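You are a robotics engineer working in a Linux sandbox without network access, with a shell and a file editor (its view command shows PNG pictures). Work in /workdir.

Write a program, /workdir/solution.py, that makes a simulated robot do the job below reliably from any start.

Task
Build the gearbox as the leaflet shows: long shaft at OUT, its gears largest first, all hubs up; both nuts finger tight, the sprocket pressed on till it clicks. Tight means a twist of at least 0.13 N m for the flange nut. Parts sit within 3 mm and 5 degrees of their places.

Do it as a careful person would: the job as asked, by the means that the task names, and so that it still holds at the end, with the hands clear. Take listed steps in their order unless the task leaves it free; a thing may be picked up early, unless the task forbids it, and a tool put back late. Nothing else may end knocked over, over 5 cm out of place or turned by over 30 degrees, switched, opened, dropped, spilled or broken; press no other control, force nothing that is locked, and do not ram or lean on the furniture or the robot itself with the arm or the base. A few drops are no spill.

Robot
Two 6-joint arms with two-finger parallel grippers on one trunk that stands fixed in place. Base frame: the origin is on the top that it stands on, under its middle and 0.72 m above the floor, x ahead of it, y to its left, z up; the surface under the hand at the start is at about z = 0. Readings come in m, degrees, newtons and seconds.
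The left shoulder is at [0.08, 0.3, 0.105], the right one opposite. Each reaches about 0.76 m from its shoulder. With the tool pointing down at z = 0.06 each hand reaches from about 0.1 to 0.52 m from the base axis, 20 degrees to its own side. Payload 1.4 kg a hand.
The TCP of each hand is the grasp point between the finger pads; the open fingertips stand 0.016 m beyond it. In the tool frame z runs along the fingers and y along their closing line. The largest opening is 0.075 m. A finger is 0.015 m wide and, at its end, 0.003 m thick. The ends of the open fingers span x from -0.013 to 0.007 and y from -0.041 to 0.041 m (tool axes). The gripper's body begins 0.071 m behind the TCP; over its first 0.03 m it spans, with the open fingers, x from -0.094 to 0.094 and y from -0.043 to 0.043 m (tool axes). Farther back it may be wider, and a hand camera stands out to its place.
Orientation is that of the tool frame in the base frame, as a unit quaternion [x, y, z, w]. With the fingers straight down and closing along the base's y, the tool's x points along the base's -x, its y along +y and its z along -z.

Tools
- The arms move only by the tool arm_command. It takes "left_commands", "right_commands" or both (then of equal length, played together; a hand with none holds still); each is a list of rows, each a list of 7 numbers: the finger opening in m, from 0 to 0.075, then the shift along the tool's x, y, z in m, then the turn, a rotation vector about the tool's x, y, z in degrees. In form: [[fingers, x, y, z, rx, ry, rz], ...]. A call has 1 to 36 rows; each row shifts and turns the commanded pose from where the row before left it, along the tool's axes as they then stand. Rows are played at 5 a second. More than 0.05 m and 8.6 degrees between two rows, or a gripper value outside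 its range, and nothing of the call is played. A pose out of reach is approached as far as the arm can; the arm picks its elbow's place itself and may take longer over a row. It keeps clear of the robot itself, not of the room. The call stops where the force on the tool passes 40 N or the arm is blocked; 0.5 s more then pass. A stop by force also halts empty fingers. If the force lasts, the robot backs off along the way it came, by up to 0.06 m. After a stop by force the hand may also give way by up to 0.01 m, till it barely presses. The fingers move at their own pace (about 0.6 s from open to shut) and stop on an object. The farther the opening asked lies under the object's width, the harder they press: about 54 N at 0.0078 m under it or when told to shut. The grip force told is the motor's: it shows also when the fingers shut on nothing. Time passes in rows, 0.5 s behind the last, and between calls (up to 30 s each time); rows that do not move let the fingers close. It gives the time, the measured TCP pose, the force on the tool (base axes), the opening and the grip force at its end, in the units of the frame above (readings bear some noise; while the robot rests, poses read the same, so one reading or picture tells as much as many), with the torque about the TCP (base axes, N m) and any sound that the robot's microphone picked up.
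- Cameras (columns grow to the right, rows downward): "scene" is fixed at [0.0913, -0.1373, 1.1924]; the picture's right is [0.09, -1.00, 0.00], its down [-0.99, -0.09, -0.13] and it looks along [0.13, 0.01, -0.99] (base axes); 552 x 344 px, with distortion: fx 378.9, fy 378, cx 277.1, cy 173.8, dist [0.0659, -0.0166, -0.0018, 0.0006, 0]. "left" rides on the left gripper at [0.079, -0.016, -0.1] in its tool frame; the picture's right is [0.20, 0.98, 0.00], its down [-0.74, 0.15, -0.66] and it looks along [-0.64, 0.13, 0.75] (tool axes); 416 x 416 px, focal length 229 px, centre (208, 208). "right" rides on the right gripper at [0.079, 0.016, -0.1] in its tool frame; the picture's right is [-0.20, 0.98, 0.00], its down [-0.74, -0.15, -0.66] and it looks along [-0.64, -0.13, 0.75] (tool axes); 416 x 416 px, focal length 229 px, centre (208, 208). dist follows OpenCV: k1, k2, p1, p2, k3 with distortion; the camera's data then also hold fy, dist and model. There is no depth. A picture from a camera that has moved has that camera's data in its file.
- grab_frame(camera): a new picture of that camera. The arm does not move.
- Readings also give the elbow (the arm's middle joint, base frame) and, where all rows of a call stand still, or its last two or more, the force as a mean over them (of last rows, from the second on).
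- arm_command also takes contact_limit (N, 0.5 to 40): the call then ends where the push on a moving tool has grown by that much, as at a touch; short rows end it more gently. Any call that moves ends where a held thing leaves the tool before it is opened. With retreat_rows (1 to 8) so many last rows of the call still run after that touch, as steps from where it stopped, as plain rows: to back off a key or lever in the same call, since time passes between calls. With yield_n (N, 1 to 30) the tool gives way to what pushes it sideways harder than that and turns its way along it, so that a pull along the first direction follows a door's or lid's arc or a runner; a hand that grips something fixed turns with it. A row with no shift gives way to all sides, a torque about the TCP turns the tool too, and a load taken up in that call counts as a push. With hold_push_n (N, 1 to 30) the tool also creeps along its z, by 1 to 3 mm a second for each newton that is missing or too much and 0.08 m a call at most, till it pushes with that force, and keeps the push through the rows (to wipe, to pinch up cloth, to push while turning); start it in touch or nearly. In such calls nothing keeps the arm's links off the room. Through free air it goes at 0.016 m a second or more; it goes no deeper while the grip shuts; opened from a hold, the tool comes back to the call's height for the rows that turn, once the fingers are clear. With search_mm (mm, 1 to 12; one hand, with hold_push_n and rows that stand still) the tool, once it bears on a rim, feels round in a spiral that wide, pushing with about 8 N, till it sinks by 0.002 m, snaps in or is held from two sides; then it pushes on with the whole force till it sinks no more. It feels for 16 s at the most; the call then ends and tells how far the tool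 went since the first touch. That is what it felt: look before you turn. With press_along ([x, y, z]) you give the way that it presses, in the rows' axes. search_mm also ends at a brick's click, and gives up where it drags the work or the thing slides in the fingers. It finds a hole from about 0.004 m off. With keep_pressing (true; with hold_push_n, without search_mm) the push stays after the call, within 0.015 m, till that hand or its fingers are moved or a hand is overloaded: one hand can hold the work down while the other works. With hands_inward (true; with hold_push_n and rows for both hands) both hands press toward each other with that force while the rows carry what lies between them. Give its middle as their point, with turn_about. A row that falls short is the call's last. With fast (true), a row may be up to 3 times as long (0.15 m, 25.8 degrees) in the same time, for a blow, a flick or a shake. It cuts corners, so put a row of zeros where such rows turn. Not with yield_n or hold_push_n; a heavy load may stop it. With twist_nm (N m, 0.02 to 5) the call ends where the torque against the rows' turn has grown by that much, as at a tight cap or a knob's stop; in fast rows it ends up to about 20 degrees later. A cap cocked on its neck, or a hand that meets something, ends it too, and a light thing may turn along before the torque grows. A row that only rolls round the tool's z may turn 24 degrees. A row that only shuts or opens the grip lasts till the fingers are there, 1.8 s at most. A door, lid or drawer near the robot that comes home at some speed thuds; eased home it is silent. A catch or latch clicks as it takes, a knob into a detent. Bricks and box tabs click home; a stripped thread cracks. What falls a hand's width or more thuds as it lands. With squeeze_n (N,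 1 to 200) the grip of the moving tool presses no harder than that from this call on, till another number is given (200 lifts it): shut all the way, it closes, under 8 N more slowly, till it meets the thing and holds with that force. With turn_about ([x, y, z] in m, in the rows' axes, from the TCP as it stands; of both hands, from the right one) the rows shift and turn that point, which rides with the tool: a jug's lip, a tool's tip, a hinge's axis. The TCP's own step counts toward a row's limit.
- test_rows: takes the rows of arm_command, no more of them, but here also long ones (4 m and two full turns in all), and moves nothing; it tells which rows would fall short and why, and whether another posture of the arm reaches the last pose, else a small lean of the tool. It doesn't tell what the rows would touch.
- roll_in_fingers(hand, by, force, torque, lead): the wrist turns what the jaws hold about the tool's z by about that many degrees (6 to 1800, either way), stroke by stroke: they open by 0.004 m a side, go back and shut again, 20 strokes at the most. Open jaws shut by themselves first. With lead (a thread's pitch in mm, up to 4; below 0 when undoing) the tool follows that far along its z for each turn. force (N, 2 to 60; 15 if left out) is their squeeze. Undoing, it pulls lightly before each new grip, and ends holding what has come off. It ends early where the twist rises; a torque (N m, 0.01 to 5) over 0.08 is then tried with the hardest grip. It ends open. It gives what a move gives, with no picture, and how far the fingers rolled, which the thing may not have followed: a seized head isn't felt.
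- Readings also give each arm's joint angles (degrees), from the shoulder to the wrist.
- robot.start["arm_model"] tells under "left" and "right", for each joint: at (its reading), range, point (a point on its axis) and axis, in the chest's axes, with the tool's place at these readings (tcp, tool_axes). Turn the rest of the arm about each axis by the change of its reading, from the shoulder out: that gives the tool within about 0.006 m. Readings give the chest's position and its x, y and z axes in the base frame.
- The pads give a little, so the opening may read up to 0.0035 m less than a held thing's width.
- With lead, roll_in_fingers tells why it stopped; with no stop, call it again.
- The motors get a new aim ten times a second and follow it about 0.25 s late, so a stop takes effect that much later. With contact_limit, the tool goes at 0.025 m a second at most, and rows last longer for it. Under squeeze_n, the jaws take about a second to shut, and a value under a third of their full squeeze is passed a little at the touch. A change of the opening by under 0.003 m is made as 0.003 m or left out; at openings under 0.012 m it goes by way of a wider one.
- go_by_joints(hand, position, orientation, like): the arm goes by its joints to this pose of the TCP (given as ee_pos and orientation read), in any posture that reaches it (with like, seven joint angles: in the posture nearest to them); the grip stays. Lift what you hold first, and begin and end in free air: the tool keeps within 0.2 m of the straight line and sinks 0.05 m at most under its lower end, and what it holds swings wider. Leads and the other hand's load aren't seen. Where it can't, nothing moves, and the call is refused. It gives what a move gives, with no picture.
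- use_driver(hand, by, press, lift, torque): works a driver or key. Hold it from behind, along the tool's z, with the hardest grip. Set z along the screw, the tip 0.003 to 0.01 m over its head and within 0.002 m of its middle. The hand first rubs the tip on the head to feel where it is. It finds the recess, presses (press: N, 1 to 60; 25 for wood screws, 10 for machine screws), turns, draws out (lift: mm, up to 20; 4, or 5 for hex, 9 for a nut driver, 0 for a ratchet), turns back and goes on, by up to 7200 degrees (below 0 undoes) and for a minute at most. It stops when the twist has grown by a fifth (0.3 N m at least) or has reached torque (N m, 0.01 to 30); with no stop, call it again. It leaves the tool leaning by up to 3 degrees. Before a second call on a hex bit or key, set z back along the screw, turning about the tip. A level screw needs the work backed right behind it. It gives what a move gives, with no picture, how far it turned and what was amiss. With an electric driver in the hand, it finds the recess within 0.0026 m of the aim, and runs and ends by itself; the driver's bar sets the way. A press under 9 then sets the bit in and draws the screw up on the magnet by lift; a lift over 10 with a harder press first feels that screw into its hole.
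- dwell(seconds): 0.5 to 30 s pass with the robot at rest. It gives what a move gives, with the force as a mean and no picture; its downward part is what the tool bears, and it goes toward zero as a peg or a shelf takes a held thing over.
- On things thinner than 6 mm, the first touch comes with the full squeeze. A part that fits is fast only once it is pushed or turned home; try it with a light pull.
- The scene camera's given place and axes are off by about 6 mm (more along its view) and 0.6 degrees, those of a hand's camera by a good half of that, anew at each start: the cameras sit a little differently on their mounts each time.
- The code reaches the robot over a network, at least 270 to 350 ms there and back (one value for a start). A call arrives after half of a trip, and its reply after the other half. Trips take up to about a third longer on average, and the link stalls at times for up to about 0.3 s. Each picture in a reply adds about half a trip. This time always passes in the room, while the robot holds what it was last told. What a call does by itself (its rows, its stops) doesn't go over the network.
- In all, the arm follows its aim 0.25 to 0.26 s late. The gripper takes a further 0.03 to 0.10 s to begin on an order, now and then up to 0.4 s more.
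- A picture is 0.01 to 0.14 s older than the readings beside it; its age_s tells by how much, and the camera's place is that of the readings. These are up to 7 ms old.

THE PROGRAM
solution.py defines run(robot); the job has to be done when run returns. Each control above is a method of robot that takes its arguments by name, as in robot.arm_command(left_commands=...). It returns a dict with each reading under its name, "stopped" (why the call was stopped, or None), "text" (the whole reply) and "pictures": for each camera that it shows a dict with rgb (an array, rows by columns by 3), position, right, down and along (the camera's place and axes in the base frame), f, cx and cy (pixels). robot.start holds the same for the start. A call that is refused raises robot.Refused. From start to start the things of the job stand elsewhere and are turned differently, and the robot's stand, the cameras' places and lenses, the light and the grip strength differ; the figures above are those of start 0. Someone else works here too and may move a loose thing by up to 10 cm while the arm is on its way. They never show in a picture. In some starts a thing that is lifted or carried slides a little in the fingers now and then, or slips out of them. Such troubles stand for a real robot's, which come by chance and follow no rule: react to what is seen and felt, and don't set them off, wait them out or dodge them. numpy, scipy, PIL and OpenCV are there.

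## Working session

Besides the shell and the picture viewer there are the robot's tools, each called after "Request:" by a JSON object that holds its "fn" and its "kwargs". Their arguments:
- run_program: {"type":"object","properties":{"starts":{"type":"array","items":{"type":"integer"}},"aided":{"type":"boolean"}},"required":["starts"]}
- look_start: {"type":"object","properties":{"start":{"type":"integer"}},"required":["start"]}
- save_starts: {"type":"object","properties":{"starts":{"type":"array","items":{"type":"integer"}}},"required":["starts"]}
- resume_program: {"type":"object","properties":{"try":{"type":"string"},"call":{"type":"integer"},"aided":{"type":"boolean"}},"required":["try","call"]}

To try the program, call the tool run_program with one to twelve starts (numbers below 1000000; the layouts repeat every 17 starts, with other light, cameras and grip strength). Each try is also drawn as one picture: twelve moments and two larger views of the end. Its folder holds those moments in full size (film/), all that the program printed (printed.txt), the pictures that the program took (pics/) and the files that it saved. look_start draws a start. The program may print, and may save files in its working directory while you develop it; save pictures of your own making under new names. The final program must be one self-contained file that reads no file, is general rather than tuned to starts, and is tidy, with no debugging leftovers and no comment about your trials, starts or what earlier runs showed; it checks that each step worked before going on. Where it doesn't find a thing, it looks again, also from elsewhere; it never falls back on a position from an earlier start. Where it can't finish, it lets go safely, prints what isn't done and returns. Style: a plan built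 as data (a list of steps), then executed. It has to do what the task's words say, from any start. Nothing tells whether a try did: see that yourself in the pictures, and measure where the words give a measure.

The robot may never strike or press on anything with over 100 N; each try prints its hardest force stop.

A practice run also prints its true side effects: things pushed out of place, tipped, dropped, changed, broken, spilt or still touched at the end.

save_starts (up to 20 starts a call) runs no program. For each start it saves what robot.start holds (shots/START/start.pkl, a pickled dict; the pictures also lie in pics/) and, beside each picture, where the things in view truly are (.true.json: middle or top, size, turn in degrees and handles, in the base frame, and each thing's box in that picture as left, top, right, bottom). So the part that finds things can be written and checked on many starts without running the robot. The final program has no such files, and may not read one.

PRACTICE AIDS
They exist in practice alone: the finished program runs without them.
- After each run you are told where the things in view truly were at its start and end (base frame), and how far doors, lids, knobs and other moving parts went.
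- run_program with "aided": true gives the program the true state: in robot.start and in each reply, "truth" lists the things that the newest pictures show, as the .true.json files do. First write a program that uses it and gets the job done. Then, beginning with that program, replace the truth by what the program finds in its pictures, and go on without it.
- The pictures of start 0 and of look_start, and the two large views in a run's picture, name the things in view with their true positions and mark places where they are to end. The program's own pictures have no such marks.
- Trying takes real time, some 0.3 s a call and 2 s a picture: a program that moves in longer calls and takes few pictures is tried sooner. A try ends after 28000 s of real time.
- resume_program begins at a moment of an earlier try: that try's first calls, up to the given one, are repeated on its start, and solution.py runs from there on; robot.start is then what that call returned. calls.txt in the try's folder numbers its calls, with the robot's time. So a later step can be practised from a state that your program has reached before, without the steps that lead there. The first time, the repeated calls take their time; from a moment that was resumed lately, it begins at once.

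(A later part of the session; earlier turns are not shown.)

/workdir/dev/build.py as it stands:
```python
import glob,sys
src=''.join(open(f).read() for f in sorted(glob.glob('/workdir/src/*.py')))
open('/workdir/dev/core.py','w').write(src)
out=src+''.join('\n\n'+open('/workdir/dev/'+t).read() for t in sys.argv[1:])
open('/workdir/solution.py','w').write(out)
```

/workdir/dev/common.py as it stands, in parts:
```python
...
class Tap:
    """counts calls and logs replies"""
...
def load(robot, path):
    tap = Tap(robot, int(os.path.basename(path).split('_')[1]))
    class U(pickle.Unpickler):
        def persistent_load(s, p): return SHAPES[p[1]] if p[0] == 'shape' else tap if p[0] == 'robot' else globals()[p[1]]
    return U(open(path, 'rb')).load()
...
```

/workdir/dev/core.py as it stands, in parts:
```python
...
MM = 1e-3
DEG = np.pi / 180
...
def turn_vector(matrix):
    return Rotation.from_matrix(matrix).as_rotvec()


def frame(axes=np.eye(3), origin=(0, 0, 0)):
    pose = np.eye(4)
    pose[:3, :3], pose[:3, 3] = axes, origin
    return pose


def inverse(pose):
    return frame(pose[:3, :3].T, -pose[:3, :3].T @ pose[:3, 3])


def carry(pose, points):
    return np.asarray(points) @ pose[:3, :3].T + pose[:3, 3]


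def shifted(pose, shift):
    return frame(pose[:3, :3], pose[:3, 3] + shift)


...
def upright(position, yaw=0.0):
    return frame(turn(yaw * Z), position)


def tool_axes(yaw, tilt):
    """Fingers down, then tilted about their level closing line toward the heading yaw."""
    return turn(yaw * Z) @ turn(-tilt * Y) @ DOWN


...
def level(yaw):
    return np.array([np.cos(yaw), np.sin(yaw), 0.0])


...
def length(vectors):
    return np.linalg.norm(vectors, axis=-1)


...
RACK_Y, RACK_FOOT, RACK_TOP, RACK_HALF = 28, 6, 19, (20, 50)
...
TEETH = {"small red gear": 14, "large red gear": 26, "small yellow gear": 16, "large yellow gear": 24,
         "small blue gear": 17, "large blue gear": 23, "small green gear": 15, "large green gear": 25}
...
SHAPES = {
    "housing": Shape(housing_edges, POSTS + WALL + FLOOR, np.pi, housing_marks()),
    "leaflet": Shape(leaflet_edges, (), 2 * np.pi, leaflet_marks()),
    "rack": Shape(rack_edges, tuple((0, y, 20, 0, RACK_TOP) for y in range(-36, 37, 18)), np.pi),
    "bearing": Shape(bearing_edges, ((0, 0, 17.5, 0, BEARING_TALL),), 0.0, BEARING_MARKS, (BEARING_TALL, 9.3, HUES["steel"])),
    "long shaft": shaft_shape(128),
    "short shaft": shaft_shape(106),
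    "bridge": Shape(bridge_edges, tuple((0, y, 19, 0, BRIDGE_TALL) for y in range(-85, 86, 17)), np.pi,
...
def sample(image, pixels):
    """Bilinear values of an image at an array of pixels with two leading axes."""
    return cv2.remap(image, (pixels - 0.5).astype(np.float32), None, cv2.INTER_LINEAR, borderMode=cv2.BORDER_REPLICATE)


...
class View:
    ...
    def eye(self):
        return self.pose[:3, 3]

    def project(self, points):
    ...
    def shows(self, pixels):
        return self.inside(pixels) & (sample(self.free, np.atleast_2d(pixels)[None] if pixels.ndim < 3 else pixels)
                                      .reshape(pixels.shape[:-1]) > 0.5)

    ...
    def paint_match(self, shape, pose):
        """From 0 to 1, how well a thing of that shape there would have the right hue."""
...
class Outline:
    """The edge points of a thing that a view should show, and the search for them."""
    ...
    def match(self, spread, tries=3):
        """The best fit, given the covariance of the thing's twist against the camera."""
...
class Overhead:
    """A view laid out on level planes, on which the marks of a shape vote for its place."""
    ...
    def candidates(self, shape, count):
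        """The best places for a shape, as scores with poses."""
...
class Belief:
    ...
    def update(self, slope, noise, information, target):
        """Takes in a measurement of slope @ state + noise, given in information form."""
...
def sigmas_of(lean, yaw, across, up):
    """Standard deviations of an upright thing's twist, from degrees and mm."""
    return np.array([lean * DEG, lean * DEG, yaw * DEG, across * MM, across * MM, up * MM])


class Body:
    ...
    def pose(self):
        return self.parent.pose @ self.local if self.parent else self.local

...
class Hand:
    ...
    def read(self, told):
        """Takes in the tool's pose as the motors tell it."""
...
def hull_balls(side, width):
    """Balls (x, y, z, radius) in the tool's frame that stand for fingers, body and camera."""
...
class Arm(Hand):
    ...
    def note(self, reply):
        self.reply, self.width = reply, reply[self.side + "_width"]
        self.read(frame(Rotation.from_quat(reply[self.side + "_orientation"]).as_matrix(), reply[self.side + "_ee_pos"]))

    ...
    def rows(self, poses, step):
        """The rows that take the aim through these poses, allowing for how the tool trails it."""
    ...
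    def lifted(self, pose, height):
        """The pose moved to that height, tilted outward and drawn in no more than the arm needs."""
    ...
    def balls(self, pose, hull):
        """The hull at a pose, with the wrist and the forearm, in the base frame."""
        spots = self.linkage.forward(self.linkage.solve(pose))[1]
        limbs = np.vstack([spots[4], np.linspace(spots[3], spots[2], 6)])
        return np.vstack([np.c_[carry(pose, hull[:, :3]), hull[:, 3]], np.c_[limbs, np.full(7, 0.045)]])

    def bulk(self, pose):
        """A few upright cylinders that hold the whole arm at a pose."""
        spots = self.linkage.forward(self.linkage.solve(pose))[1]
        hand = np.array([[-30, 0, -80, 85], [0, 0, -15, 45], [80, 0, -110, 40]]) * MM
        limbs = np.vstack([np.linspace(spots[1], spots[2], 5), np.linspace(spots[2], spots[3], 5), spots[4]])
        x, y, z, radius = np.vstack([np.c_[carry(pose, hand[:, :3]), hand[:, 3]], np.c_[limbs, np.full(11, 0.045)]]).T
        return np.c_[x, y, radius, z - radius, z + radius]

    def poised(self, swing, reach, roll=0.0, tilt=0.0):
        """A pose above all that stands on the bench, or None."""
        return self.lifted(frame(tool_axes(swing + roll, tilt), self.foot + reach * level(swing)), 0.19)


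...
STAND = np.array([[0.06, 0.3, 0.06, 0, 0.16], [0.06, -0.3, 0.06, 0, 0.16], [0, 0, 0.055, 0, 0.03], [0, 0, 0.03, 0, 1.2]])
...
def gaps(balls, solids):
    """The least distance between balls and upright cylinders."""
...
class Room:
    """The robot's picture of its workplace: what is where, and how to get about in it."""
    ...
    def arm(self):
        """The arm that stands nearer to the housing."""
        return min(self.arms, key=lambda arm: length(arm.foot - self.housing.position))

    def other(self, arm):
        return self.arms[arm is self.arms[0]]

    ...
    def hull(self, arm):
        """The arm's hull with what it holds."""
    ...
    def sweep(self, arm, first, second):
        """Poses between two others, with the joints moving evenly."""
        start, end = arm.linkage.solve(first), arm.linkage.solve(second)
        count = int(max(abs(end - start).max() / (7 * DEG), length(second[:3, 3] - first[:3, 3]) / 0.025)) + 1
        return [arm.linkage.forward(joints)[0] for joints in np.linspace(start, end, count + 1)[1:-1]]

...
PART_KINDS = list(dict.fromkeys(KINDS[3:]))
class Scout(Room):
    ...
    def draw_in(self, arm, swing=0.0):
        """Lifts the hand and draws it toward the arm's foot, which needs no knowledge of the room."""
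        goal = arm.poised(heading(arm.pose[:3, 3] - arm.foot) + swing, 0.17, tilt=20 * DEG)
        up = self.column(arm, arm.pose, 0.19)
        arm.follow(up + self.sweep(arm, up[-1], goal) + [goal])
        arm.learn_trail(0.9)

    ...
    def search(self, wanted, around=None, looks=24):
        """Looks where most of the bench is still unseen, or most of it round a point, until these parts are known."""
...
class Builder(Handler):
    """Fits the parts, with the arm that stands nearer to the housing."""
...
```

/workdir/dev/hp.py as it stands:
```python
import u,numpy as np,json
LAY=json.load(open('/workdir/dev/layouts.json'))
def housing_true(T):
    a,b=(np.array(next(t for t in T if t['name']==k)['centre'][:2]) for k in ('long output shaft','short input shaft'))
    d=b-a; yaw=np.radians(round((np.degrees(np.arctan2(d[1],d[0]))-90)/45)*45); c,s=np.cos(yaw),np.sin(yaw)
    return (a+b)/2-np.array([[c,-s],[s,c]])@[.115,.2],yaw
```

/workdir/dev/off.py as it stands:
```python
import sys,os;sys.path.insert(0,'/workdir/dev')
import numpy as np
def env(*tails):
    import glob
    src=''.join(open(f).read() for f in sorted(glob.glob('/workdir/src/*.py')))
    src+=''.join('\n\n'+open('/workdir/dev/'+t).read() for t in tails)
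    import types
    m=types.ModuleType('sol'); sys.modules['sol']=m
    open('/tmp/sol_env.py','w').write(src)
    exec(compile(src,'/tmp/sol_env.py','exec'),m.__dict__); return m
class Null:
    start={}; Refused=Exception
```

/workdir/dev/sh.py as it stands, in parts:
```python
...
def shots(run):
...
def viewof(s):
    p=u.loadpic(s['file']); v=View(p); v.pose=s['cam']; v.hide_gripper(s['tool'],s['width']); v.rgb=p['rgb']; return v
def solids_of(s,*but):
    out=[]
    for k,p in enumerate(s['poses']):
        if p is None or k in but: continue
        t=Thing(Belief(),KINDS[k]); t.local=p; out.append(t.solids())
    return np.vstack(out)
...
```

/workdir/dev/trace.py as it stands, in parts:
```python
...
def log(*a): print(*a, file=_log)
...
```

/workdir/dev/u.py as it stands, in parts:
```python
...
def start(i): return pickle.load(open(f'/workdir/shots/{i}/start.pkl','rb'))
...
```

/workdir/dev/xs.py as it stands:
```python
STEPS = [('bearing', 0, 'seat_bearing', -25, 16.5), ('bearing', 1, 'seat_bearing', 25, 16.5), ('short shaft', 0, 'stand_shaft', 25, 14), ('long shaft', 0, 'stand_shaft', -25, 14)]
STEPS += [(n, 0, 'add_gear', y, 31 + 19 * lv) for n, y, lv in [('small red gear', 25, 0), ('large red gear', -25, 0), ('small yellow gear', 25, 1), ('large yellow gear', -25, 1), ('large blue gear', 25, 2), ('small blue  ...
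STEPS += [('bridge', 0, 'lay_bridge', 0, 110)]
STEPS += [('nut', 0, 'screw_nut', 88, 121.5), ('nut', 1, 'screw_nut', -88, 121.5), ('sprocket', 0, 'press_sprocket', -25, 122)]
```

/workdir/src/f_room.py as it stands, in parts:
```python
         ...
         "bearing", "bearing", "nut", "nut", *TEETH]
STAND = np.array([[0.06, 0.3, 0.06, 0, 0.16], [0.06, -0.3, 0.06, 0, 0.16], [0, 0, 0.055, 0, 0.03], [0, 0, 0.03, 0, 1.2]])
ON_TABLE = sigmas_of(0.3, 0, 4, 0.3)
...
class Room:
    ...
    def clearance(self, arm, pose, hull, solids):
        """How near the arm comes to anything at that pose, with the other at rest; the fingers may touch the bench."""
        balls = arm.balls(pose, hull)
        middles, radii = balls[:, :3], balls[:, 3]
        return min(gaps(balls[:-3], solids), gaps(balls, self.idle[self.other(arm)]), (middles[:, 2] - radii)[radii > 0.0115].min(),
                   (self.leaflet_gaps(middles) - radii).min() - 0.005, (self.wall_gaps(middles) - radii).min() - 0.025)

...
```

View /workdir/runs/017_start14/film.png

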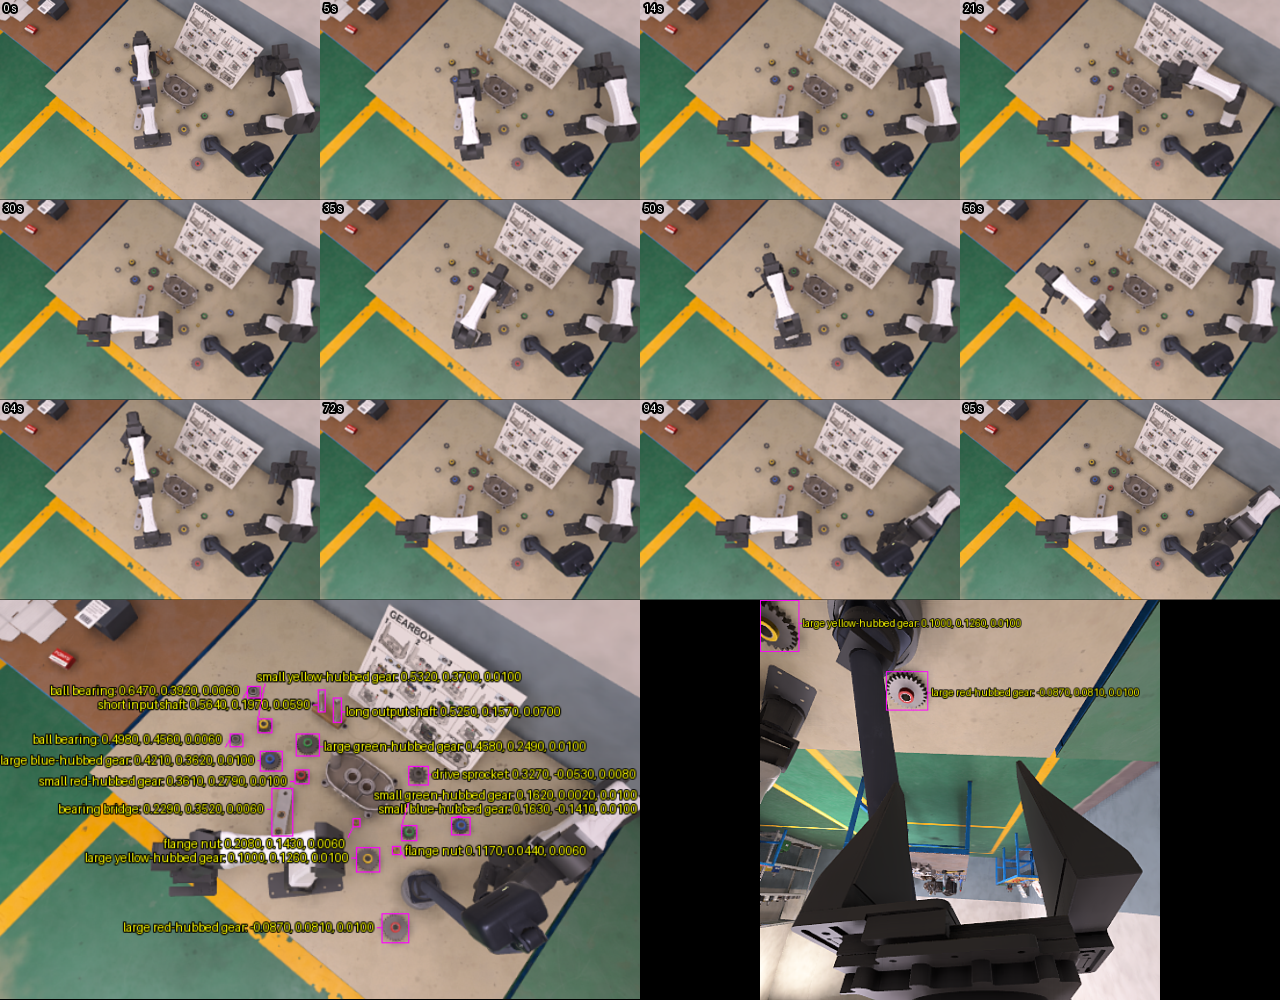

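```bash
cd /workdir && tail -2 runs/017_start14/replies.txt | cut -c1-900; cat > dev/t10.py <<'E'
from off import *
import u,re
M=env(); globals().update({k:v for k,v in vars(M).items() if not k.startswith('__')})
class R: start=u.start(14)
room=Room(R); arm=room.arms[1]
for l in open('/workdir/runs/017_start14/replies.txt').readlines()[-2:]:
    d=eval(l[l.index('} {')+2:]); arm.note(d)
    b=arm.balls(arm.pose,room.hull(arm)); print(np.round(arm.joints/DEG), arm.pose[:3,3])
    for s in STAND:
        dd=np.hypot(b[:,0]-s[0],b[:,1]-s[1])-s[2]-b[:,3]; k=dd.argmin(); print(s, round(gaps(b[:-3],s[None]),3), round(dd[k],3), k, len(b), b[k].round(3))
E
cd dev; python t10.py
```

```text
31 arm_command {'right_commands': 32} {'stopped': None, 't': 93.8, 'right_ee_pos': [-0.0758, -0.0884, 0.2844], 'right_orientation': [0.918, -0.297, -0.206, -0.161], 'right_contact_force': [-1.2, -0.5, 1.3], 'right_torque': [-0.05, -0.05, -0.07], 'right_width': 0.075, 'right_grasp_force': 0.0, 'right_joint angles': [126.5, -12.4, 0.0, 79.7, 82.4, 91.1, -18.0], 'right hand out of reach, approached as far as the arm can': "row 21 (row 21: the arm would meet the robot's body; short by 0.006 m and 5.0 degrees)", "right joints allow a turn about the tool's z of": [150.0, -100.0]}
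32 arm_command {'right_commands': 11} {'stopped': None, 't': 94.9, 'right_ee_pos': [-0.0761, -0.0887, 0.2844], 'right_orientation': [0.919, -0.296, -0.206, -0.16], 'right_contact_force': [0.2, -0.3, -0.2], 'right_torque': [-0.04, -0.02, -0.02], 'right_width': 0.075, 'right_grasp_force': 0.1, 'right_joint angles': [126.7, -12.4, 0.0, 79.7, 82.5, 91.2, -17.9], 'right hand out of reach, approached as far as the arm can': "row 1 (row 1: the arm would meet the robot's body; short by 0.022 m and 7.0 degrees)", "right joints allow a turn about the tool's z of": [150.0, -100.0]}
[127. -12. -10.  -8.  -1.  18.] [-0.0758 -0.0884  0.2844]
[0.06 0.3  0.06 0.   0.16] 0.04 0.293 540 615 [-0.08  -0.023  0.399  0.   ]
[ 0.06 -0.3   0.06  0.    0.16] 0.04 -0.101 613 615 [ 0.058 -0.297  0.393  0.045]
[0.    0.    0.055 0.    0.03 ] 0.04 0.008 526 615 [-0.035 -0.053  0.37   0.   ]
[0.   0.   0.03 0.   1.2 ] 0.033 0.033 526 615 [-0.035 -0.053  0.37   0.   ]
[127. -12. -10.  -7.  -1.  18.] [-0.0761 -0.0887  0.2844]
[0.06 0.3  0.06 0.   0.16] 0.04 0.293 540 615 [-0.081 -0.023  0.398  0.   ]
[ 0.06 -0.3   0.06  0.    0.16] 0.04 -0.101 613 615 [ 0.058 -0.297  0.393  0.045]
[0.    0.    0.055 0.    0.03 ] 0.04 0.009 526 615 [-0.036 -0.053  0.37   0.   ]
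[0.   0.   0.03 0.   1.2 ] 0.034 0.034 526 615 [-0.036 -0.053  0.37   0.   ]
```

```bash
cd /workdir && cat > dev/x10.py <<'E'
def run(robot):
    room = Builder(Tap(robot)); rng = np.random.default_rng(0); out = []
    for arm in room.arms:
        room.draw_in(arm)
    for arm in room.arms:
        sg = -np.sign(arm.foot[1]); k = 0
        while k < 110:
            z = rng.choice([.02, .02, .06, .12, .2, .28]); yaw = rng.uniform(-100, 100) * DEG
            r = rng.uniform(.2, .36); tilt = rng.uniform(0, 30) * DEG
            a0 = sg * rng.choice([40, 165]) * DEG
            def P(a): return arm.lifted(frame(tool_axes(a + yaw, tilt), arm.foot + r * level(a)), z)
            if abs(a0) > 2.5: continue
            poses = [P(a) for a in np.linspace(a0, sg * 110 * DEG, 30)]
            if any(p is None for p in poses): continue
            k += 1
            poses = room.sweep(arm, arm.pose, poses[0])[::4] + poses
            poses = poses[-36:]
            last = arm.aim; rows = []
            for p in poses:
                c = inverse(last) @ p; rows.append([.05, *c[:3, 3].tolist(), *(turn_vector(c[:3, :3]) / DEG).tolist()]); last = p
            try: rep = robot.test_rows(**{arm.side + '_commands': rows})
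            except robot.Refused as e: log('refused', e); continue
            out.append((arm.side, poses, rep['text']))
    pickle.dump(out, open('probe.pkl', 'wb'))
    print(out[0][2][:900])
E
python dev/build.py common.py trace.py xs.py x10.py
```

```text
(no output)
```

Request:
{"fn": "run_program", "kwargs": {"starts": [11], "aided": true}}

```text
start 11: the program ran to its end; ended at 95 s after 222 calls; force stops 0; side effects: none; picture: runs/018_start11/film.png
truly, at the start (base frame, m): ball bearing middle [0.231, 0.408, 0.006], turned 125.0 degrees; short input shaft middle [0.46, 0.338, 0.059], turned -90.0 degrees; ball bearing middle [0.463, 0.205, 0.006], turned 80.0 degrees; long output shaft middle [0.46, 0.282, 0.07], turned -90.0 degrees; small red-hubbed gear middle [0.153, 0.162, 0.01], turned -125.0 degrees; large red-hubbed gear middle [0.188, -0.236, 0.01], turned -35.0 degrees; small yellow-hubbed gear middle [0.338, 0.422, 0.01], turned -88.0 degrees; large yellow-hubbed gear middle [0.129, -0.024, 0.01], turned -29.0 degrees; large blue-hubbed gear middle [0.183, 0.327, 0.01], turned 94.0 degrees; small blue-hubbed gear middle [0.399, -0.247, 0.01], turned 23.0 degrees; large green-hubbed gear middle [0.378, 0.289, 0.01], turned -161.0 degrees; small green-hubbed gear middle [0.258, -0.077, 0.01], turned 180.0 degrees; bearing bridge middle [0.407, -0.084, 0.006], turned -90.0 degrees; flange nut middle [0.459, 0.114, 0.006], turned -135.0 degrees; flange nut middle [0.403, -0.312, 0.006], turned -16.0 degrees; drive sprocket middle [0.588, -0.154, 0.008], turned 101.0 degrees
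truly, at the end (base frame, m): ball bearing middle [0.231, 0.408, 0.006], turned 125.0 degrees; short input shaft middle [0.46, 0.338, 0.059], turned -90.0 degrees; ball bearing middle [0.463, 0.205, 0.006], turned 80.0 degrees; long output shaft middle [0.46, 0.282, 0.07], turned -90.0 degrees; small red-hubbed gear middle [0.153, 0.162, 0.01], turned -125.0 degrees; large red-hubbed gear middle [0.188, -0.236, 0.01], turned -35.0 degrees; small yellow-hubbed gear middle [0.338, 0.422, 0.01], turned -88.0 degrees; large yellow-hubbed gear middle [0.129, -0.024, 0.01], turned -29.0 degrees; large blue-hubbed gear middle [0.183, 0.327, 0.01], turned 94.0 degrees; small blue-hubbed gear middle [0.399, -0.247, 0.01], turned 23.0 degrees; large green-hubbed gear middle [0.378, 0.289, 0.01], turned -161.0 degrees; small green-hubbed gear middle [0.258, -0.077, 0.01], turned 180.0 degrees; bearing bridge middle [0.407, -0.084, 0.006], turned -90.0 degrees; flange nut middle [0.459, 0.114, 0.006], turned -135.0 degrees; flange nut middle [0.403, -0.312, 0.006], turned -16.0 degrees; drive sprocket middle [0.588, -0.154, 0.008], turned 101.0 degrees
left hand would fall short: row 24, 25, 26, 27, 28, 29, 30, 31, 32, 33 (row 24: the arm would meet the robot's body; short by 0.013 m and 2.0 degrees; no clear posture reaches the last pose from here; it does with the tool turned by [-22.0, -19.0, 7.0] degrees about the base axes)
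```

```bash
cd /workdir/dev && cat > t11.py <<'E'
from off import *
import u,re,pickle
M=env(); globals().update({k:v for k,v in vars(M).items() if not k.startswith('__')})
class R: start=u.start(11)
room=Room(R); out=pickle.load(open('/workdir/runs/018_start11/probe.pkl','rb'))
res=[]
for side,poses,text in out:
    arm=room.arms[side=='right']; m=re.search(r'\(row (\d+): ([^;]*);',text)
    hull=hull_balls(side,.05)
    def c(p):
        b=arm.balls(p,hull); dd=np.hypot(b[:,0],b[:,1])-b[:,3]; k=dd.argmin(); return dd[k],b[k,2],(hull[k]*1e3).round() if k<len(hull) else k-len(hull)
    if not m: res.append((side,'ok',min(c(p)[0] for p in poses))); continue
    n=int(m.group(1))-1
    if 'body' not in m.group(2): res.append((side,m.group(2),0)); continue
    a,b=c(poses[max(n-1,0)]),c(poses[n]); res.append((side,'hit',a[0],b[0],b[1],b[2],n,gaps(arm.balls(poses[n],hull),room.other(arm).bulk(room.other(arm).poised(0,.17,tilt=20*DEG)))))
import collections; print(collections.Counter(r[1] for r in res))
print('ok min',sorted(round(r[2],3) for r in res if r[1]=='ok')[:6])
H=sorted([r for r in res if r[1]=='hit'],key=lambda r:r[4])
for r in H[::4]: print(r[0][0],'last ok %.3f first bad %.3f z %.3f'%r[2:5],r[5],r[6],round(r[7],3))
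print(max(r[3] for r in H))
E
python t11.py
```

```text
Counter({'hit': 186, 'ok': 34})
ok min [np.float64(-0.011), np.float64(-0.009), np.float64(-0.005), np.float64(0.002), np.float64(0.004), np.float64(0.005)]
l last ok 0.034 first bad 0.027 z 0.070 [  85.  -17. -106.   24.] 15 0.04
r last ok 0.046 first bad 0.038 z 0.096 [-89. -55. -70.   0.] 19 0.04
l last ok 0.037 first bad 0.031 z 0.101 [  4. -43. -83.  12.] 22 0.04
l last ok 0.055 first bad 0.044 z 0.103 [  4. -43. -83.  12.] 22 0.04
r last ok 0.050 first bad 0.037 z 0.106 [-89.  55. -70.   0.] 19 0.04
l last ok 0.050 first bad 0.040 z 0.108 [-33. -43. -83.  12.] 22 0.04
l last ok 0.033 first bad 0.021 z 0.111 [-82.   0. -83.  12.] 21 0.04
l last ok 0.026 first bad 0.029 z 0.116 [  85.  -17. -106.   24.] 22 0.04
l last ok 0.042 first bad 0.030 z 0.119 [-89. -55. -70.   0.] 22 0.04
r last ok 0.014 first bad 0.002 z 0.123 [  85.   17. -106.   24.] 18 0.04
l last ok 0.049 first bad 0.039 z 0.125 [-70. -43. -83.  12.] 22 0.04
r last ok 0.046 first bad 0.034 z 0.127 [-82.  43. -83.  12.] 22 0.04
r last ok 0.050 first bad 0.037 z 0.131 [-82.  43. -83.  12.] 21 0.04
r last ok 0.038 first bad 0.026 z 0.135 [  4.  43. -83.  12.] 23 0.04
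r last ok 0.028 first bad 0.015 z 0.141 [  4.  43. -83.  12.] 23 0.04
r last ok 0.034 first bad 0.021 z 0.144 [-45.  43. -83.  12.] 21 0.04
r last ok 0.009 first bad -0.002 z 0.148 [-82. -29. -83.  12.] 22 0.04
r last ok -0.008 first bad -0.015 z 0.151 [  85.   17. -106.   24.] 20 0.04
r last ok 0.027 first bad 0.014 z 0.154 [-70.  43. -83.  12.] 22 0.04
l last ok 0.014 first bad 0.003 z 0.166 [-82. -29. -83.  12.] 23 0.04
r last ok 0.002 first bad -0.001 z 0.190 [  85.   17. -106.   24.] 20 0.04
r last ok 0.005 first bad -0.008 z 0.205 [-21.  43. -83.  12.] 25 0.04
l last ok 0.003 first bad -0.006 z 0.211 [-70. -43. -83.  12.] 22 0.04
r last ok 0.007 first bad 0.007 z 0.216 [  60.    8. -125.   14.] 21 0.04
r last ok -0.010 first bad -0.006 z 0.224 [-70. -29. -83.  12.] 27 0.04
r last ok 0.002 first bad -0.007 z 0.226 [-70.  43. -83.  12.] 25 0.04
l last ok 0.041 first bad 0.028 z 0.280 2 22 0.04
l last ok -0.005 first bad -0.009 z 0.287 [-21. -29. -83.  12.] 27 0.04
r last ok -0.008 first bad -0.009 z 0.292 [-70.  14. -83.  12.] 25 0.04
r last ok -0.006 first bad -0.011 z 0.292 [-33. -43. -83.  12.] 29 0.04
l last ok -0.001 first bad -0.006 z 0.294 [-45. -43. -83.  12.] 26 0.04
l last ok -0.008 first bad -0.003 z 0.297 [-57. -29. -83.  12.] 27 0.04
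r last ok -0.008 first bad -0.002 z 0.310 [-82.  14. -83.  12.] 28 0.04
l last ok 0.046 first bad 0.034 z 0.315 2 23 0.04
l last ok -0.007 first bad -0.019 z 0.318 [ -44.    0. -110.   32.] 28 0.04
l last ok -0.009 first bad -0.022 z 0.363 2 28 0.04
l last ok -0.008 first bad -0.013 z 0.369 0 28 0.04
r last ok -0.007 first bad -0.007 z 0.374 [ -8. -43. -83.  12.] 29 0.04
r last ok -0.003 first bad -0.006 z 0.380 [  20.    8. -125.   14.] 24 0.04
l last ok -0.007 first bad -0.008 z 0.382 [-57. -14. -83.  12.] 28 0.04
r last ok -0.018 first bad -0.010 z 0.387 [ -44.    0. -110.   32.] 30 0.04
r last ok -0.001 first bad -0.001 z 0.390 [  20.    8. -125.   14.] 25 0.04
r last ok -0.023 first bad -0.010 z 0.394 [ -44.    0. -110.   32.] 30 0.04
r last ok -0.006 first bad -0.003 z 0.399 [-82.  29. -83.  12.] 29 0.04
r last ok -0.008 first bad -0.015 z 0.438 1 28 0.04
l last ok -0.038 first bad -0.034 z 0.442 1 31 0.04
r last ok -0.037 first bad -0.040 z 0.444 0 30 0.04
0.04516183027833895
```

```bash
cd /workdir/dev && cat >> t11.py <<'E'
for i in (0,11,14,9,13,8,3): 
    s=u.start(i); print(i,np.round(s['pictures']['scene']['position'],3),np.round(s['pictures']['scene']['along'],2),np.round(s['chest position'],3))
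from scipy.optimize import minimize
D=[]
for side,poses,text in out:
    arm=room.arms[side=='right']; m=re.search(r'\(row (\d+): ([^;]*);',text); hull=hull_balls(side,.05)[::3]
    n=int(m.group(1))-1 if m else None
    if n is None: continue
    D.append((arm.balls(poses[n-1],hull),arm.balls(poses[n],hull)))
def dist(b,x):
    p0=np.array([x[0],x[1],0]); d=np.array([x[2],x[3],1]); d=d/length(d); v=b[:,:3]-p0
    return min((length(v-np.outer(v@d,d))-b[:,3]).min()-x[4], gaps(b,np.array([[0,0,x[5],0,x[6]]])))
def f(x): return sum(min(abs(dist(a,x)+dist(b,x))/2,.02)**2 for a,b in D[::2])*1e4
best=min((minimize(f,[0,0,a,b,.025,.04,.12],method='Powell',options=dict(maxfev=500)) for a,b in ((0,0),(-.1,0),(.1,0))),key=lambda r:r.fun)
print(best.x.round(3),best.fun, np.percentile([dist(b,best.x) for a,b in D],[5,50,95,100]).round(3))
E
python t11.py | tail -8
```

```text
0 [ 0.091 -0.137  1.192] [ 0.13  0.01 -0.99] [-0.     0.     0.105]
11 [ 0.046 -0.207  1.049] [ 0.18  0.28 -0.94] [ 0.    -0.     0.105]
14 [-0.169  0.281  1.442] [ 0.3  -0.03 -0.95] [ 0.    -0.     0.105]
9 [-0.356 -0.294  0.768] [ 0.63  0.45 -0.63] [-0.    -0.     0.105]
13 [ 0.034 -0.374  1.424] [ 0.24  0.12 -0.96] [ 0.    -0.     0.105]
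8 [-0.285 -0.48   0.705] [ 0.64  0.54 -0.55] [-0.    -0.     0.105]
3 [-0.01  -0.47   0.929] [ 0.22  0.57 -0.79] [-0.    -0.     0.105]
[ 2.928  0.     0.1    0.    -2.266  0.043  0.111] 171.84461208835432 [-0.017  0.001  0.04   0.04 ]
```

View /workdir/runs/018_start11/film/00.png

```text
The path /workdir/runs/018_start11/film/00.png does not exist. Please provide a valid path.
```

```bash
cd /workdir/dev && ls ../runs/018_start11/film | head -3; python - <<'E'
import cv2,numpy as np
ims=[cv2.resize(cv2.imread(f'/workdir/shots/{i}/pics/000_scene.png'),(552,344)) for i in (11,14,9,8)]
cv2.imwrite('/workdir/v/b.png',np.vstack([np.hstack(ims[:2]),np.hstack(ims[2:])]))
E
```

```text
00_0s.png
01_12s.png
02_17s.png
```

View /workdir/v/b.png

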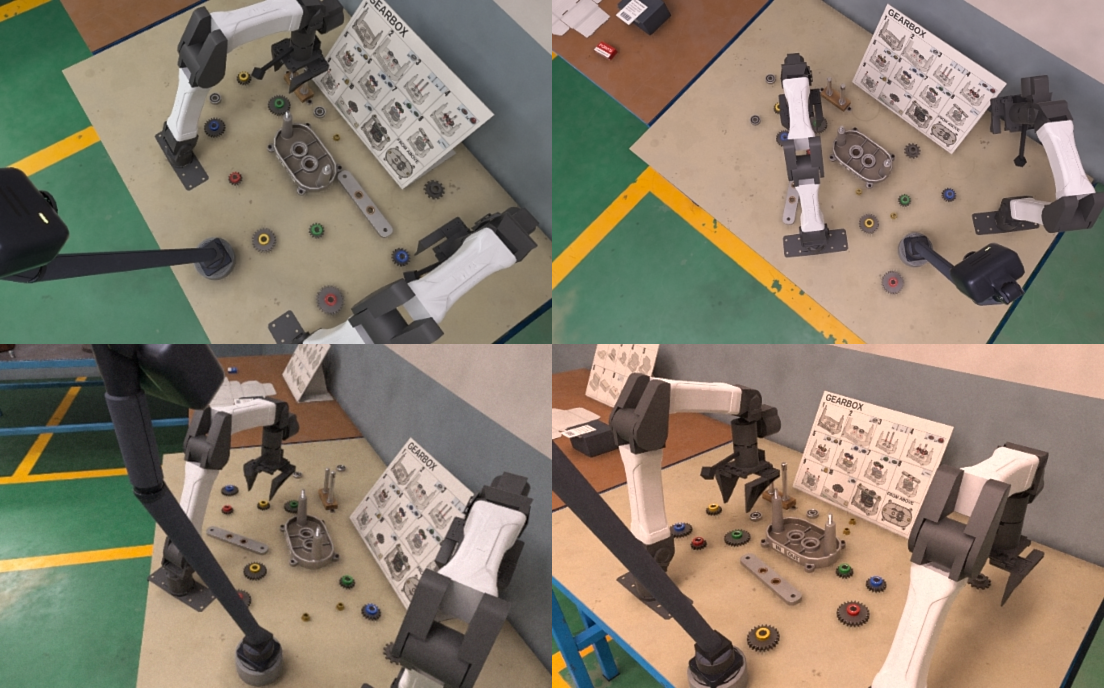

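```bash
cd /workdir/dev && python - <<'E'
src=open('t11.py').read()
src=src[:src.index('import collections')]+src[src.index('D=[]'):src.index('def dist')]+'''
def dist(b,x):
    p0=np.array([x[0],0,0]); d=np.array([x[1],0,1]); d=d/length(d); v=b[:,:3]-p0
    return min((length(v-np.outer(v@d,d))-b[:,3]).min()-x[2], gaps(b,np.array([[0,0,x[3],0,x[4]]])))
def f(x): return sum(min(abs(dist(a,x)+dist(b,x))/2,.015)**2 for a,b in D[::2])*1e4
from scipy.optimize import minimize
best=min((minimize(f,[.02,a,.025,.04,.1],method='Nelder-Mead',options=dict(maxfev=300)) for a in (-.15,-.3,-.45)),key=lambda r:r.fun)
print(best.x.round(3),best.fun, np.percentile([dist(b,best.x) for a,b in D],[5,50,95,100]).round(3))
'''
exec(src)
E
```

```text
[ 0.026 -0.203  0.003  0.046  0.101] 28.84195851125713 [-0.016 -0.003  0.006  0.022]
```

```bash
cd /workdir/dev && python - <<'E'
import u,numpy as np
P={9:[(255,290),(148,148)],11:[(200,256),(50,267)],8:[(158,290),(10,140)]}
A=[]
for i,px in P.items():
    p=u.start(i)['pictures']['scene']; h,w=p['rgb'].shape[:2]; R=np.array([p['right'],p['down'],p['along']]).T
    d=[R@[(a*w/552-p['cx'])/p['f'],(b*h/344-p['cy'])/p['f'],1] for a,b in px]; n=np.cross(*d); n/=np.linalg.norm(n); A.append((n,n@p['position'],np.array(p['position']),d[1]))
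for z in (.06,.2,.4,.6):
    print(z,np.linalg.lstsq(np.array([a[0][:2] for a in A]),np.array([a[1]-a[0][2]*z for a in A]),rcond=None)[0].round(3))
o,d=A[0][2:]; print('knee',(o-d*o[1]/d[1]).round(3))
E
```

```text
0.06 [ 0.008 -0.011]
0.2 [-0.043 -0.008]
0.4 [-0.117 -0.004]
0.6 [-0.191  0.   ]
knee [-0.168  0.     0.541]
```

```bash
cd /workdir && python - <<'E'
import re
p='src/f_room.py'; s=open(p).read()
s=s.replace("""STAND = np.array([[0.06, 0.3, 0.06, 0, 0.16], [0.06, -0.3, 0.06, 0, 0.16], [0, 0, 0.055, 0, 0.03], [0, 0, 0.03, 0, 1.2]])""",
"""MAST = [[0, 0, 0.055, 0, 0.03], [0, 0, 0.048, 0, 0.11]] + [[0.025 - 0.36 * z, 0, 0.036, z - 0.03, z + 0.03] for z in np.arange(0.12, 0.6, 0.05)]
STAND = np.array([[0.06, 0.3, 0.06, 0, 0.16], [0.06, -0.3, 0.06, 0, 0.16], *MAST])""")
s=s.replace("gaps(balls, self.idle[self.other(arm)])","gaps(balls, np.vstack([MAST, self.idle[self.other(arm)]]))")
open(p,'w').write(s)
E
cd dev; python - <<'E'
src=open('t11.py').read()
src=src[:src.index('import collections')]+src[src.index('D=[]'):src.index('def dist')]+'''
print(np.percentile([gaps(b,np.array(MAST)) for a,b in D],[0,5,50,95,100]).round(3),np.percentile([gaps(a,np.array(MAST)) for a,b in D],[0,5,50,95,100]).round(3))
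'''
exec(src)
E
cat evd.py evs.py
```

```text
[-0.032 -0.026 -0.009  0.001  0.008] [-0.024 -0.02  -0.001  0.01   0.02 ]
"""part detection on stored hand pictures"""
from ev import *
import time,collections
LOOSE=['rack','bridge','sprocket','bearing','nut',*TEETH]
def detect(v):
    axis=v.pose[:3,2]; mid=v.eye+np.r_[axis[:2],0]*min(v.eye[2]/max(-axis[2],.5),.3)*.8
    o=Overhead(v,mid,.28,.002)
    return sorted([(s,k,p) for k in LOOSE for s,p in o.candidates(SHAPES[k],4) if s>.25],key=lambda c:-c[0])
if __name__=='__main__':
    R=[]
    for run in sys.argv[2:]:
        S=shots(run)
        for i,s in enumerate(S):
            if 'cam' not in s or i%int(sys.argv[1]) or s['cam'][2,3]<.15: continue
            v=viewof(s); C=detect(v); sol=solids_of(s,*range(3,19))
            things=[(KINDS[k],p) for k,p in enumerate(s['poses']) if p is not None and KINDS[k] in LOOSE and p[2,3]<.004]
            hit=set()
            for sc,k,p in C:
                j=[j for j,(kk,q) in enumerate(things) if length((q-p)[:2,3])<.012]
                near=things[j[0]][0] if j else None
                if near==k: hit.add(j[0])
                lf=carry(inverse(s['poses'][2]),p[:3,3]); 
                R.append(dict(run=run,i=i+1,k=k,sc=sc,near=near,p=p,dist=length(p[:3,3]-v.eye),elev=np.arctan2(v.eye[2],length((p[:3,3]-v.eye)[:2]))/DEG,leaf=lf[0]>-.02,hous=length(p[:3,3]-s['poses'][0][:3,3])<.13,err=j and length((things[j[0]][1]-p)[:2,3])))
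            for j,(k,q) in enumerate(things):
                px=v.project(carry(q,np.array([[0,0,.01],[.03,0,0],[-.03,0,0],[0,.03,0],[0,-.03,0]])))
                if j not in hit and v.shows(px).all() and length(q[:3,3]-v.eye)<.4 and not hidden_by(carry(q,np.array([[0,0,.012]])),v.eye,solids_of(s,*[a for a,b in enumerate(s['poses']) if b is q]))[0]:
                    R.append(dict(run=run,i=i+1,k=k,sc=0,near=k,p=q,dist=length(q[:3,3]-v.eye),elev=np.arctan2(v.eye[2],length((q[:3,3]-v.eye)[:2]))/DEG,leaf=False,hous=False,err=0))
    pickle.dump(R,open('/tmp/R%s.pkl'%sys.argv[2],'wb'))
import pickle,glob,numpy as np
np.set_printoptions(precision=2,suppress=True,linewidth=170)
R=[r for f in glob.glob('/tmp/R0*.pkl') for r in pickle.load(open(f,'rb'))]
for k in sorted({r['k'] for r in R}):
    q=[r for r in R if r['k']==k and r['dist']<.4 and r['elev']>35]
    t=np.array([r['sc'] for r in q if r['near']==k]); f=sorted([(round(r['sc'],2),r['near'],r['run'][4:],r['i']) for r in q if r['near']!=k and not r['leaf'] and not r['hous']],key=lambda a:-a[0])
    print(k,len(t),'true pct',np.percentile(t,[5,15,50,90]),'false',f[:3],'free',[x[0] for x in f if not x[1]][:4])
```

```bash
cd /workdir/dev && cat > evd.py <<'E'
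"""part detection on stored hand pictures: per true part, the scores of all kinds"""
from sh import *
import hp
KIND = {'ball bearing': 'bearing', 'short input shaft': 'short shaft', 'long output shaft': 'long shaft', 'bearing bridge': 'bridge', 'flange nut': 'nut', 'drive sprocket': 'sprocket'}
def kind_of(n): return KIND.get(n, n.replace('-hubbed', ''))
if __name__=='__main__':
  for run in sys.argv[1:]:
    R=[]; T=hp.LAY[str(int(run.split('start')[1])%17)]; H,y=hp.housing_true(T)
    for i,s in enumerate(shots(run)):
        if 'cam' not in s or i<4: continue
        v=viewof(s); G=s['poses'][0]@inverse(upright([*H,0],y))
        true=[(kind_of(t['name']),carry(G,[*t['centre'][:2],0])) for t in T if kind_of(t['name']) in PART_KINDS]
        o=Overhead(v,v.eye+v.pose[:3,2]*.6*v.eye[2],.26,.002); sol=solids_of(s,*range(1,19))
        for k in PART_KINDS:
            for sc,p in o.candidates(SHAPES[k],8):
                if sc<.25: continue
                pm=v.paint_match(SHAPES[k],p)
                if sc*pm<.15: continue
                d,j=min((length(q-p[:3,3]),j) for j,(kk,q) in enumerate(true))
                q=shifted(p,('shaft' in k)*RACK_FOOT*MM*Z); yaw = 2 if SHAPES[k].period >= np.pi else 30 * bool(SHAPES[k].period)
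                m=Outline(v,SHAPES[k],q,sol).match(np.diag(sigmas_of(.5,yaw,2,1)**2))
                x=carry(inverse(s['poses'][0]),p[:3,3]); lf=carry(inverse(s['poses'][2]),p[:3,3])
                R.append(dict(run=run,i=i+1,k=k,sc=sc,pm=pm,near=true[j][0] if d<.025 else None,j=j if d<.025 else None,p=p,dist=length(p[:3,3]-v.eye),elev=np.arctan2(v.eye[2],length((p[:3,3]-v.eye)[:2]))/DEG,
                   share=m.share if m else 0,count=m.count if m else 0,off=lf[0]>-.01 and abs(lf[1])<.22 or not(-.45<x[0]<.39 and abs(x[1])<.63) or (abs(x[0])<.07 and abs(x[1])<.11)))
    pickle.dump(R,open('/tmp/R%s.pkl'%run,'wb'))
E
cat > evs.py <<'E'
import pickle,glob,numpy as np
np.set_printoptions(precision=2,suppress=True,linewidth=190)
R=[r for f in glob.glob('/tmp/R017*.pkl')+glob.glob('/tmp/R019*.pkl') for r in pickle.load(open(f,'rb')) if not r['off']]
for r in R: r['s']=r['sc']*r['pm']
for k in sorted({r['k'] for r in R}):
    q=[r for r in R if r['k']==k and r['dist']<.45 and r['elev']>35]
    t=np.array([[r['s'],r['share']] for r in q if r['near']==k]); f=sorted([r for r in q if r['near']!=k and r['share']>.5],key=lambda r:-r['s'])
    print(k,len(t),'s',np.percentile(t[:,0],[15,50,90]),'share',np.percentile(t[:,1],[15,50,90]),'F',[(round(r['s'],2),round(float(r['share']),2),r['near'] and r['near'][:9],r['run'][9:]+':%d'%r['i']) for r in f[:3]])
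E
export OMP_NUM_THREADS=1; rm -f /tmp/R0*.pkl; (python evd.py 017_start13 017_start1 017_start14 & python evd.py 017_start8 017_start0 017_start9; wait); python evs.py | sed 's/np.float64//g'
```

```text
bearing 45 s [0.57 0.74 0.83] share [0.93 0.97 0.98] F [((0.32), 0.51, None, '0:7'), ((0.26), 0.54, 'large blu', '8:18')]
bridge 27 s [0.3  0.48 0.6 ] share [0.48 0.91 0.97] F [((0.48), 0.53, None, '0:14'), ((0.45), 0.55, None, '1:21'), ((0.41), 0.52, None, '8:7')]
large blue gear 18 s [0.63 0.83 0.92] share [0.73 0.84 0.94] F [((0.77), 0.88, 'small blu', '1:10'), ((0.74), 0.88, 'small blu', '14:11'), ((0.72), 0.92, 'small blu', '0:10')]
large green gear 36 s [0.59 0.78 0.85] share [0.72 0.84 0.92] F [((0.66), 0.91, 'small gre', '8:11'), ((0.66), 0.93, 'small gre', '1:24'), ((0.63), 0.91, None, '0:7')]
large red gear 13 s [0.5  0.6  0.88] share [0.71 0.84 0.93] F [((0.63), 0.82, 'small red', '14:7'), ((0.62), 0.9, 'small red', '1:8'), ((0.61), 0.88, 'small red', '0:5')]
large yellow gear 16 s [0.33 0.51 0.81] share [0.59 0.67 0.79] F [((0.72), 0.69, 'small yel', '8:14'), ((0.71), 0.66, 'small yel', '1:20'), ((0.69), 0.6, 'small yel', '1:12')]
long shaft 37 s [0.4  0.57 0.7 ] share [0.69 0.79 0.92] F [((0.75), 0.66, 'short sha', '1:17'), ((0.52), 0.58, 'short sha', '13:24'), ((0.5), 0.59, 'short sha', '13:14')]
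nut 49 s [0.62 0.83 0.85] share [0.52 0.6  0.81] F [((0.66), 0.66, 'large yel', '1:21'), ((0.66), 0.59, 'small yel', '13:13'), ((0.61), 0.6, 'small yel', '8:30')]
short shaft 32 s [0.47 0.66 0.75] share [0.8  0.87 0.92] F [((0.49), 0.59, 'long shaf', '9:6'), ((0.47), 0.69, 'long shaf', '8:31'), ((0.46), 0.59, 'long shaf', '1:11')]
small blue gear 18 s [0.65 0.8  0.95] share [0.65 0.77 0.89] F [((0.77), 0.87, 'large blu', '9:13'), ((0.73), 0.86, 'large blu', '1:8'), ((0.73), 0.88, 'large blu', '0:8')]
small green gear 27 s [0.47 0.74 0.87] share [0.63 0.8  0.85] F [((0.83), 0.87, None, '0:14'), ((0.82), 0.91, None, '0:7'), ((0.62), 0.84, 'large gre', '1:11')]
small red gear 24 s [0.48 0.68 0.77] share [0.76 0.85 0.9 ] F [((0.6), 0.92, 'large red', '8:19'), ((0.56), 0.93, 'large red', '0:10'), ((0.52), 0.89, 'large red', '8:10')]
small yellow gear 18 s [0.36 0.56 0.7 ] share [0.55 0.61 0.68] F [((0.51), 0.69, 'large yel', '13:10'), ((0.49), 0.79, 'large yel', '8:9'), ((0.47), 0.69, 'large yel', '9:10')]
sprocket 26 s [0.33 0.66 0.75] share [0.55 0.67 0.8 ] F []
```

```bash
cd /workdir/dev && cat > t12.py <<'E'
from sh import *
R=[r for f in glob.glob('/tmp/R017*.pkl') for r in pickle.load(open(f,'rb')) if not r['off']]
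for r in R: r['s']=r['sc']*r['pm']
import collections
G=collections.defaultdict(dict)
for r in R:
    if r['near'] and r['dist']<.45 and r['elev']>33:
        g=G[r['run'],r['i'],r['j'],r['near']]
        if r['s']>g.get(r['k'],dict(s=0))['s']: g[r['k']]=r
out=collections.defaultdict(list)
for key,g in G.items():
    t=g.get(key[3],dict(s=0))['s']
    for k,r in g.items():
        if k!=key[3] and r['s']>.3: out[key[3],k].append(t-r['s'])
for k,v in sorted(out.items()):
    if min(v)<.12: print(k,len(v),np.round(sorted(v)[:6],2))
V={}
def amp(r,N):
    key=r['run'],r['i']
    if key not in V: V[key]=viewof(shots(r['run'])[r['i']-1])
    v=V[key]; a=np.linspace(0,2*np.pi,4*N*1,endpoint=False); best=0
    pts=r['p'][:3,3]+np.c_[np.cos(a),np.sin(a),0*a]*(1.25*N+.5)*MM+.0095*Z
    px=v.project(pts); ok=v.shows(px)
    val=sample(v.image,px[None])[0][:,0]
    z=(val*np.exp(1j*N*a)*ok).reshape(N,4).sum(1)*ok.reshape(N,4).all(1)
    return np.abs(z+np.roll(z,1)+np.roll(z,2)+np.roll(z,3)).mean()/8
A=collections.defaultdict(list)
for r in R:
    if 'gear' in r['k'] and r['s']>.3 and r['dist']<.45 and r['elev']>33:
        A[r['k'],r['near']==r['k']].append(amp(r,TEETH[r['k']]))
for k,v in sorted(A.items()): print(k,len(v),np.percentile(v,[0,10,50,90,100]).round(3))
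E
python t12.py
```

```text
('bearing', 'sprocket') 41 [0.1  0.14 0.17 0.19 0.22 0.22]
('bridge', 'sprocket') 8 [-0.34 -0.07  0.09  0.11  0.13  0.18]
('large blue gear', 'small blue gear') 18 [0.1  0.11 0.16 0.17 0.18 0.19]
('large green gear', 'bearing') 2 [-0.36  0.56]
('large green gear', 'small green gear') 32 [0.08 0.1  0.14 0.16 0.19 0.19]
('large red gear', 'bearing') 4 [0.02 0.18 0.29 0.52]
('large red gear', 'small red gear') 10 [0.06 0.21 0.22 0.23 0.26 0.27]
('large yellow gear', 'nut') 14 [-0.45 -0.35 -0.23 -0.2  -0.19 -0.11]
('large yellow gear', 'sprocket') 5 [-0.34 -0.31 -0.09  0.06  0.42]
('long shaft', 'bearing') 17 [0.05 0.07 0.08 0.1  0.11 0.2 ]
('long shaft', 'short shaft') 32 [-0.31 -0.01  0.    0.    0.    0.  ]
('short shaft', 'long shaft') 29 [0.   0.   0.   0.04 0.05 0.07]
('small blue gear', 'large blue gear') 17 [0.07 0.1  0.11 0.14 0.14 0.15]
('small green gear', 'large green gear') 23 [0.1  0.12 0.15 0.17 0.18 0.18]
('small red gear', 'large red gear') 22 [0.07 0.09 0.09 0.1  0.11 0.12]
('small yellow gear', 'large yellow gear') 12 [-0.09 -0.04 -0.03 -0.01  0.    0.03]
('small yellow gear', 'nut') 16 [-0.35 -0.26 -0.17 -0.11 -0.03  0.05]
('large blue gear', False) 17 [0.004 0.006 0.009 0.016 0.024]
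('large blue gear', True) 18 [0.044 0.108 0.163 0.244 0.281]
('large green gear', False) 25 [0.002 0.003 0.006 0.01  0.029]
('large green gear', True) 36 [0.039 0.067 0.192 0.274 0.341]
('large red gear', False) 22 [0.003 0.003 0.005 0.006 0.009]
('large red gear', True) 13 [0.049 0.054 0.135 0.267 0.282]
('large yellow gear', False) 12 [0.003 0.004 0.005 0.01  0.01 ]
('large yellow gear', True) 15 [0.068 0.091 0.148 0.266 0.304]
('small blue gear', False) 18 [0.005 0.008 0.012 0.029 0.035]
('small blue gear', True) 18 [0.049 0.073 0.126 0.228 0.344]
('small green gear', False) 34 [0.007 0.008 0.014 0.025 0.249]
('small green gear', True) 27 [0.027 0.059 0.103 0.161 0.27 ]
('small red gear', False) 10 [0.007 0.012 0.018 0.035 0.035]
('small red gear', True) 24 [0.043 0.081 0.132 0.229 0.243]
('small yellow gear', False) 7 [0.008 0.009 0.014 0.022 0.024]
('small yellow gear', True) 17 [0.042 0.061 0.133 0.168 0.192]
```

```bash
cd /workdir/dev && cat > t12.py <<'E'
from sh import *
R=[r for f in glob.glob('/tmp/R017*.pkl') for r in pickle.load(open(f,'rb')) if not r['off']]
for r in R: r['s']=r['sc']*r['pm']*r['share']
import collections
G=collections.defaultdict(dict)
for r in R:
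    if r['near'] and r['dist']<.5 and r['elev']>30 and 'gear' not in r['near']:
        g=G[r['run'],r['i'],r['j'],r['near']]
        if r['s']>g.get(r['k'],dict(s=0))['s']: g[r['k']]=r
out=collections.defaultdict(list)
for key,g in G.items():
    t=g.get(key[3],dict(s=0))['s']
    for k,r in g.items():
        if k!=key[3] and r['s']>.2: out[key[3],k].append((round(float(t-r['s']),2),round(float(r['s']),2),key[0][9:]+':%d'%key[1]))
for k,v in sorted(out.items()): print(k,len(v),sorted(v)[:5])
for k in PART_KINDS[:6]:
    print(k,np.percentile([r['s'] for r in R if r['k']==k==r['near'] and r['dist']<.42 and r['elev']>35],[10,25,50,90]).round(2),sorted([(round(float(r['s']),2),r['run'][9:],r['i']) for r in R if r['k']==k and not r['near']])[-4:])
E
python t12.py; python sh.py 3 208 1 017_start1:17:0:n 017_start0:14:0:n 017_start1:21:0:n
```

```text
('long shaft', 'short shaft') 28 [(-0.28, 0.28, '8:7'), (-0.01, 0.4, '8:18'), (0.0, 0.27, '8:6'), (0.0, 0.34, '13:5'), (0.0, 0.37, '1:7')]
('short shaft', 'long shaft') 31 [(0.0, 0.31, '13:16'), (0.0, 0.39, '8:22'), (0.0, 0.4, '14:10'), (0.0, 0.4, '8:23'), (0.05, 0.42, '8:14')]
long shaft [0.28 0.37 0.4  0.59] [(0.07, '14', 7), (0.07, '9', 13), (0.08, '13', 5), (0.11, '8', 19)]
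short shaft [0.4  0.44 0.57 0.65] [(0.08, '13', 24), (0.08, '9', 13), (0.09, '13', 6), (0.1, '8', 19)]
bridge [0.17 0.29 0.43 0.57] [(0.25, '14', 8), (0.26, '0', 14), (0.27, '1', 7), (0.28, '0', 14)]
sprocket [0.15 0.25 0.43 0.57] [(0.16, '8', 17), (0.16, '9', 10), (0.16, '9', 11), (0.17, '0', 7)]
bearing [0.52 0.61 0.71 0.81] [(0.13, '14', 7), (0.13, '8', 5), (0.17, '0', 7), (0.17, '0', 7)]
nut [0.32 0.43 0.46 0.67] [(0.2, '0', 8), (0.2, '13', 16), (0.38, '13', 15), (0.39, '13', 25)]
```

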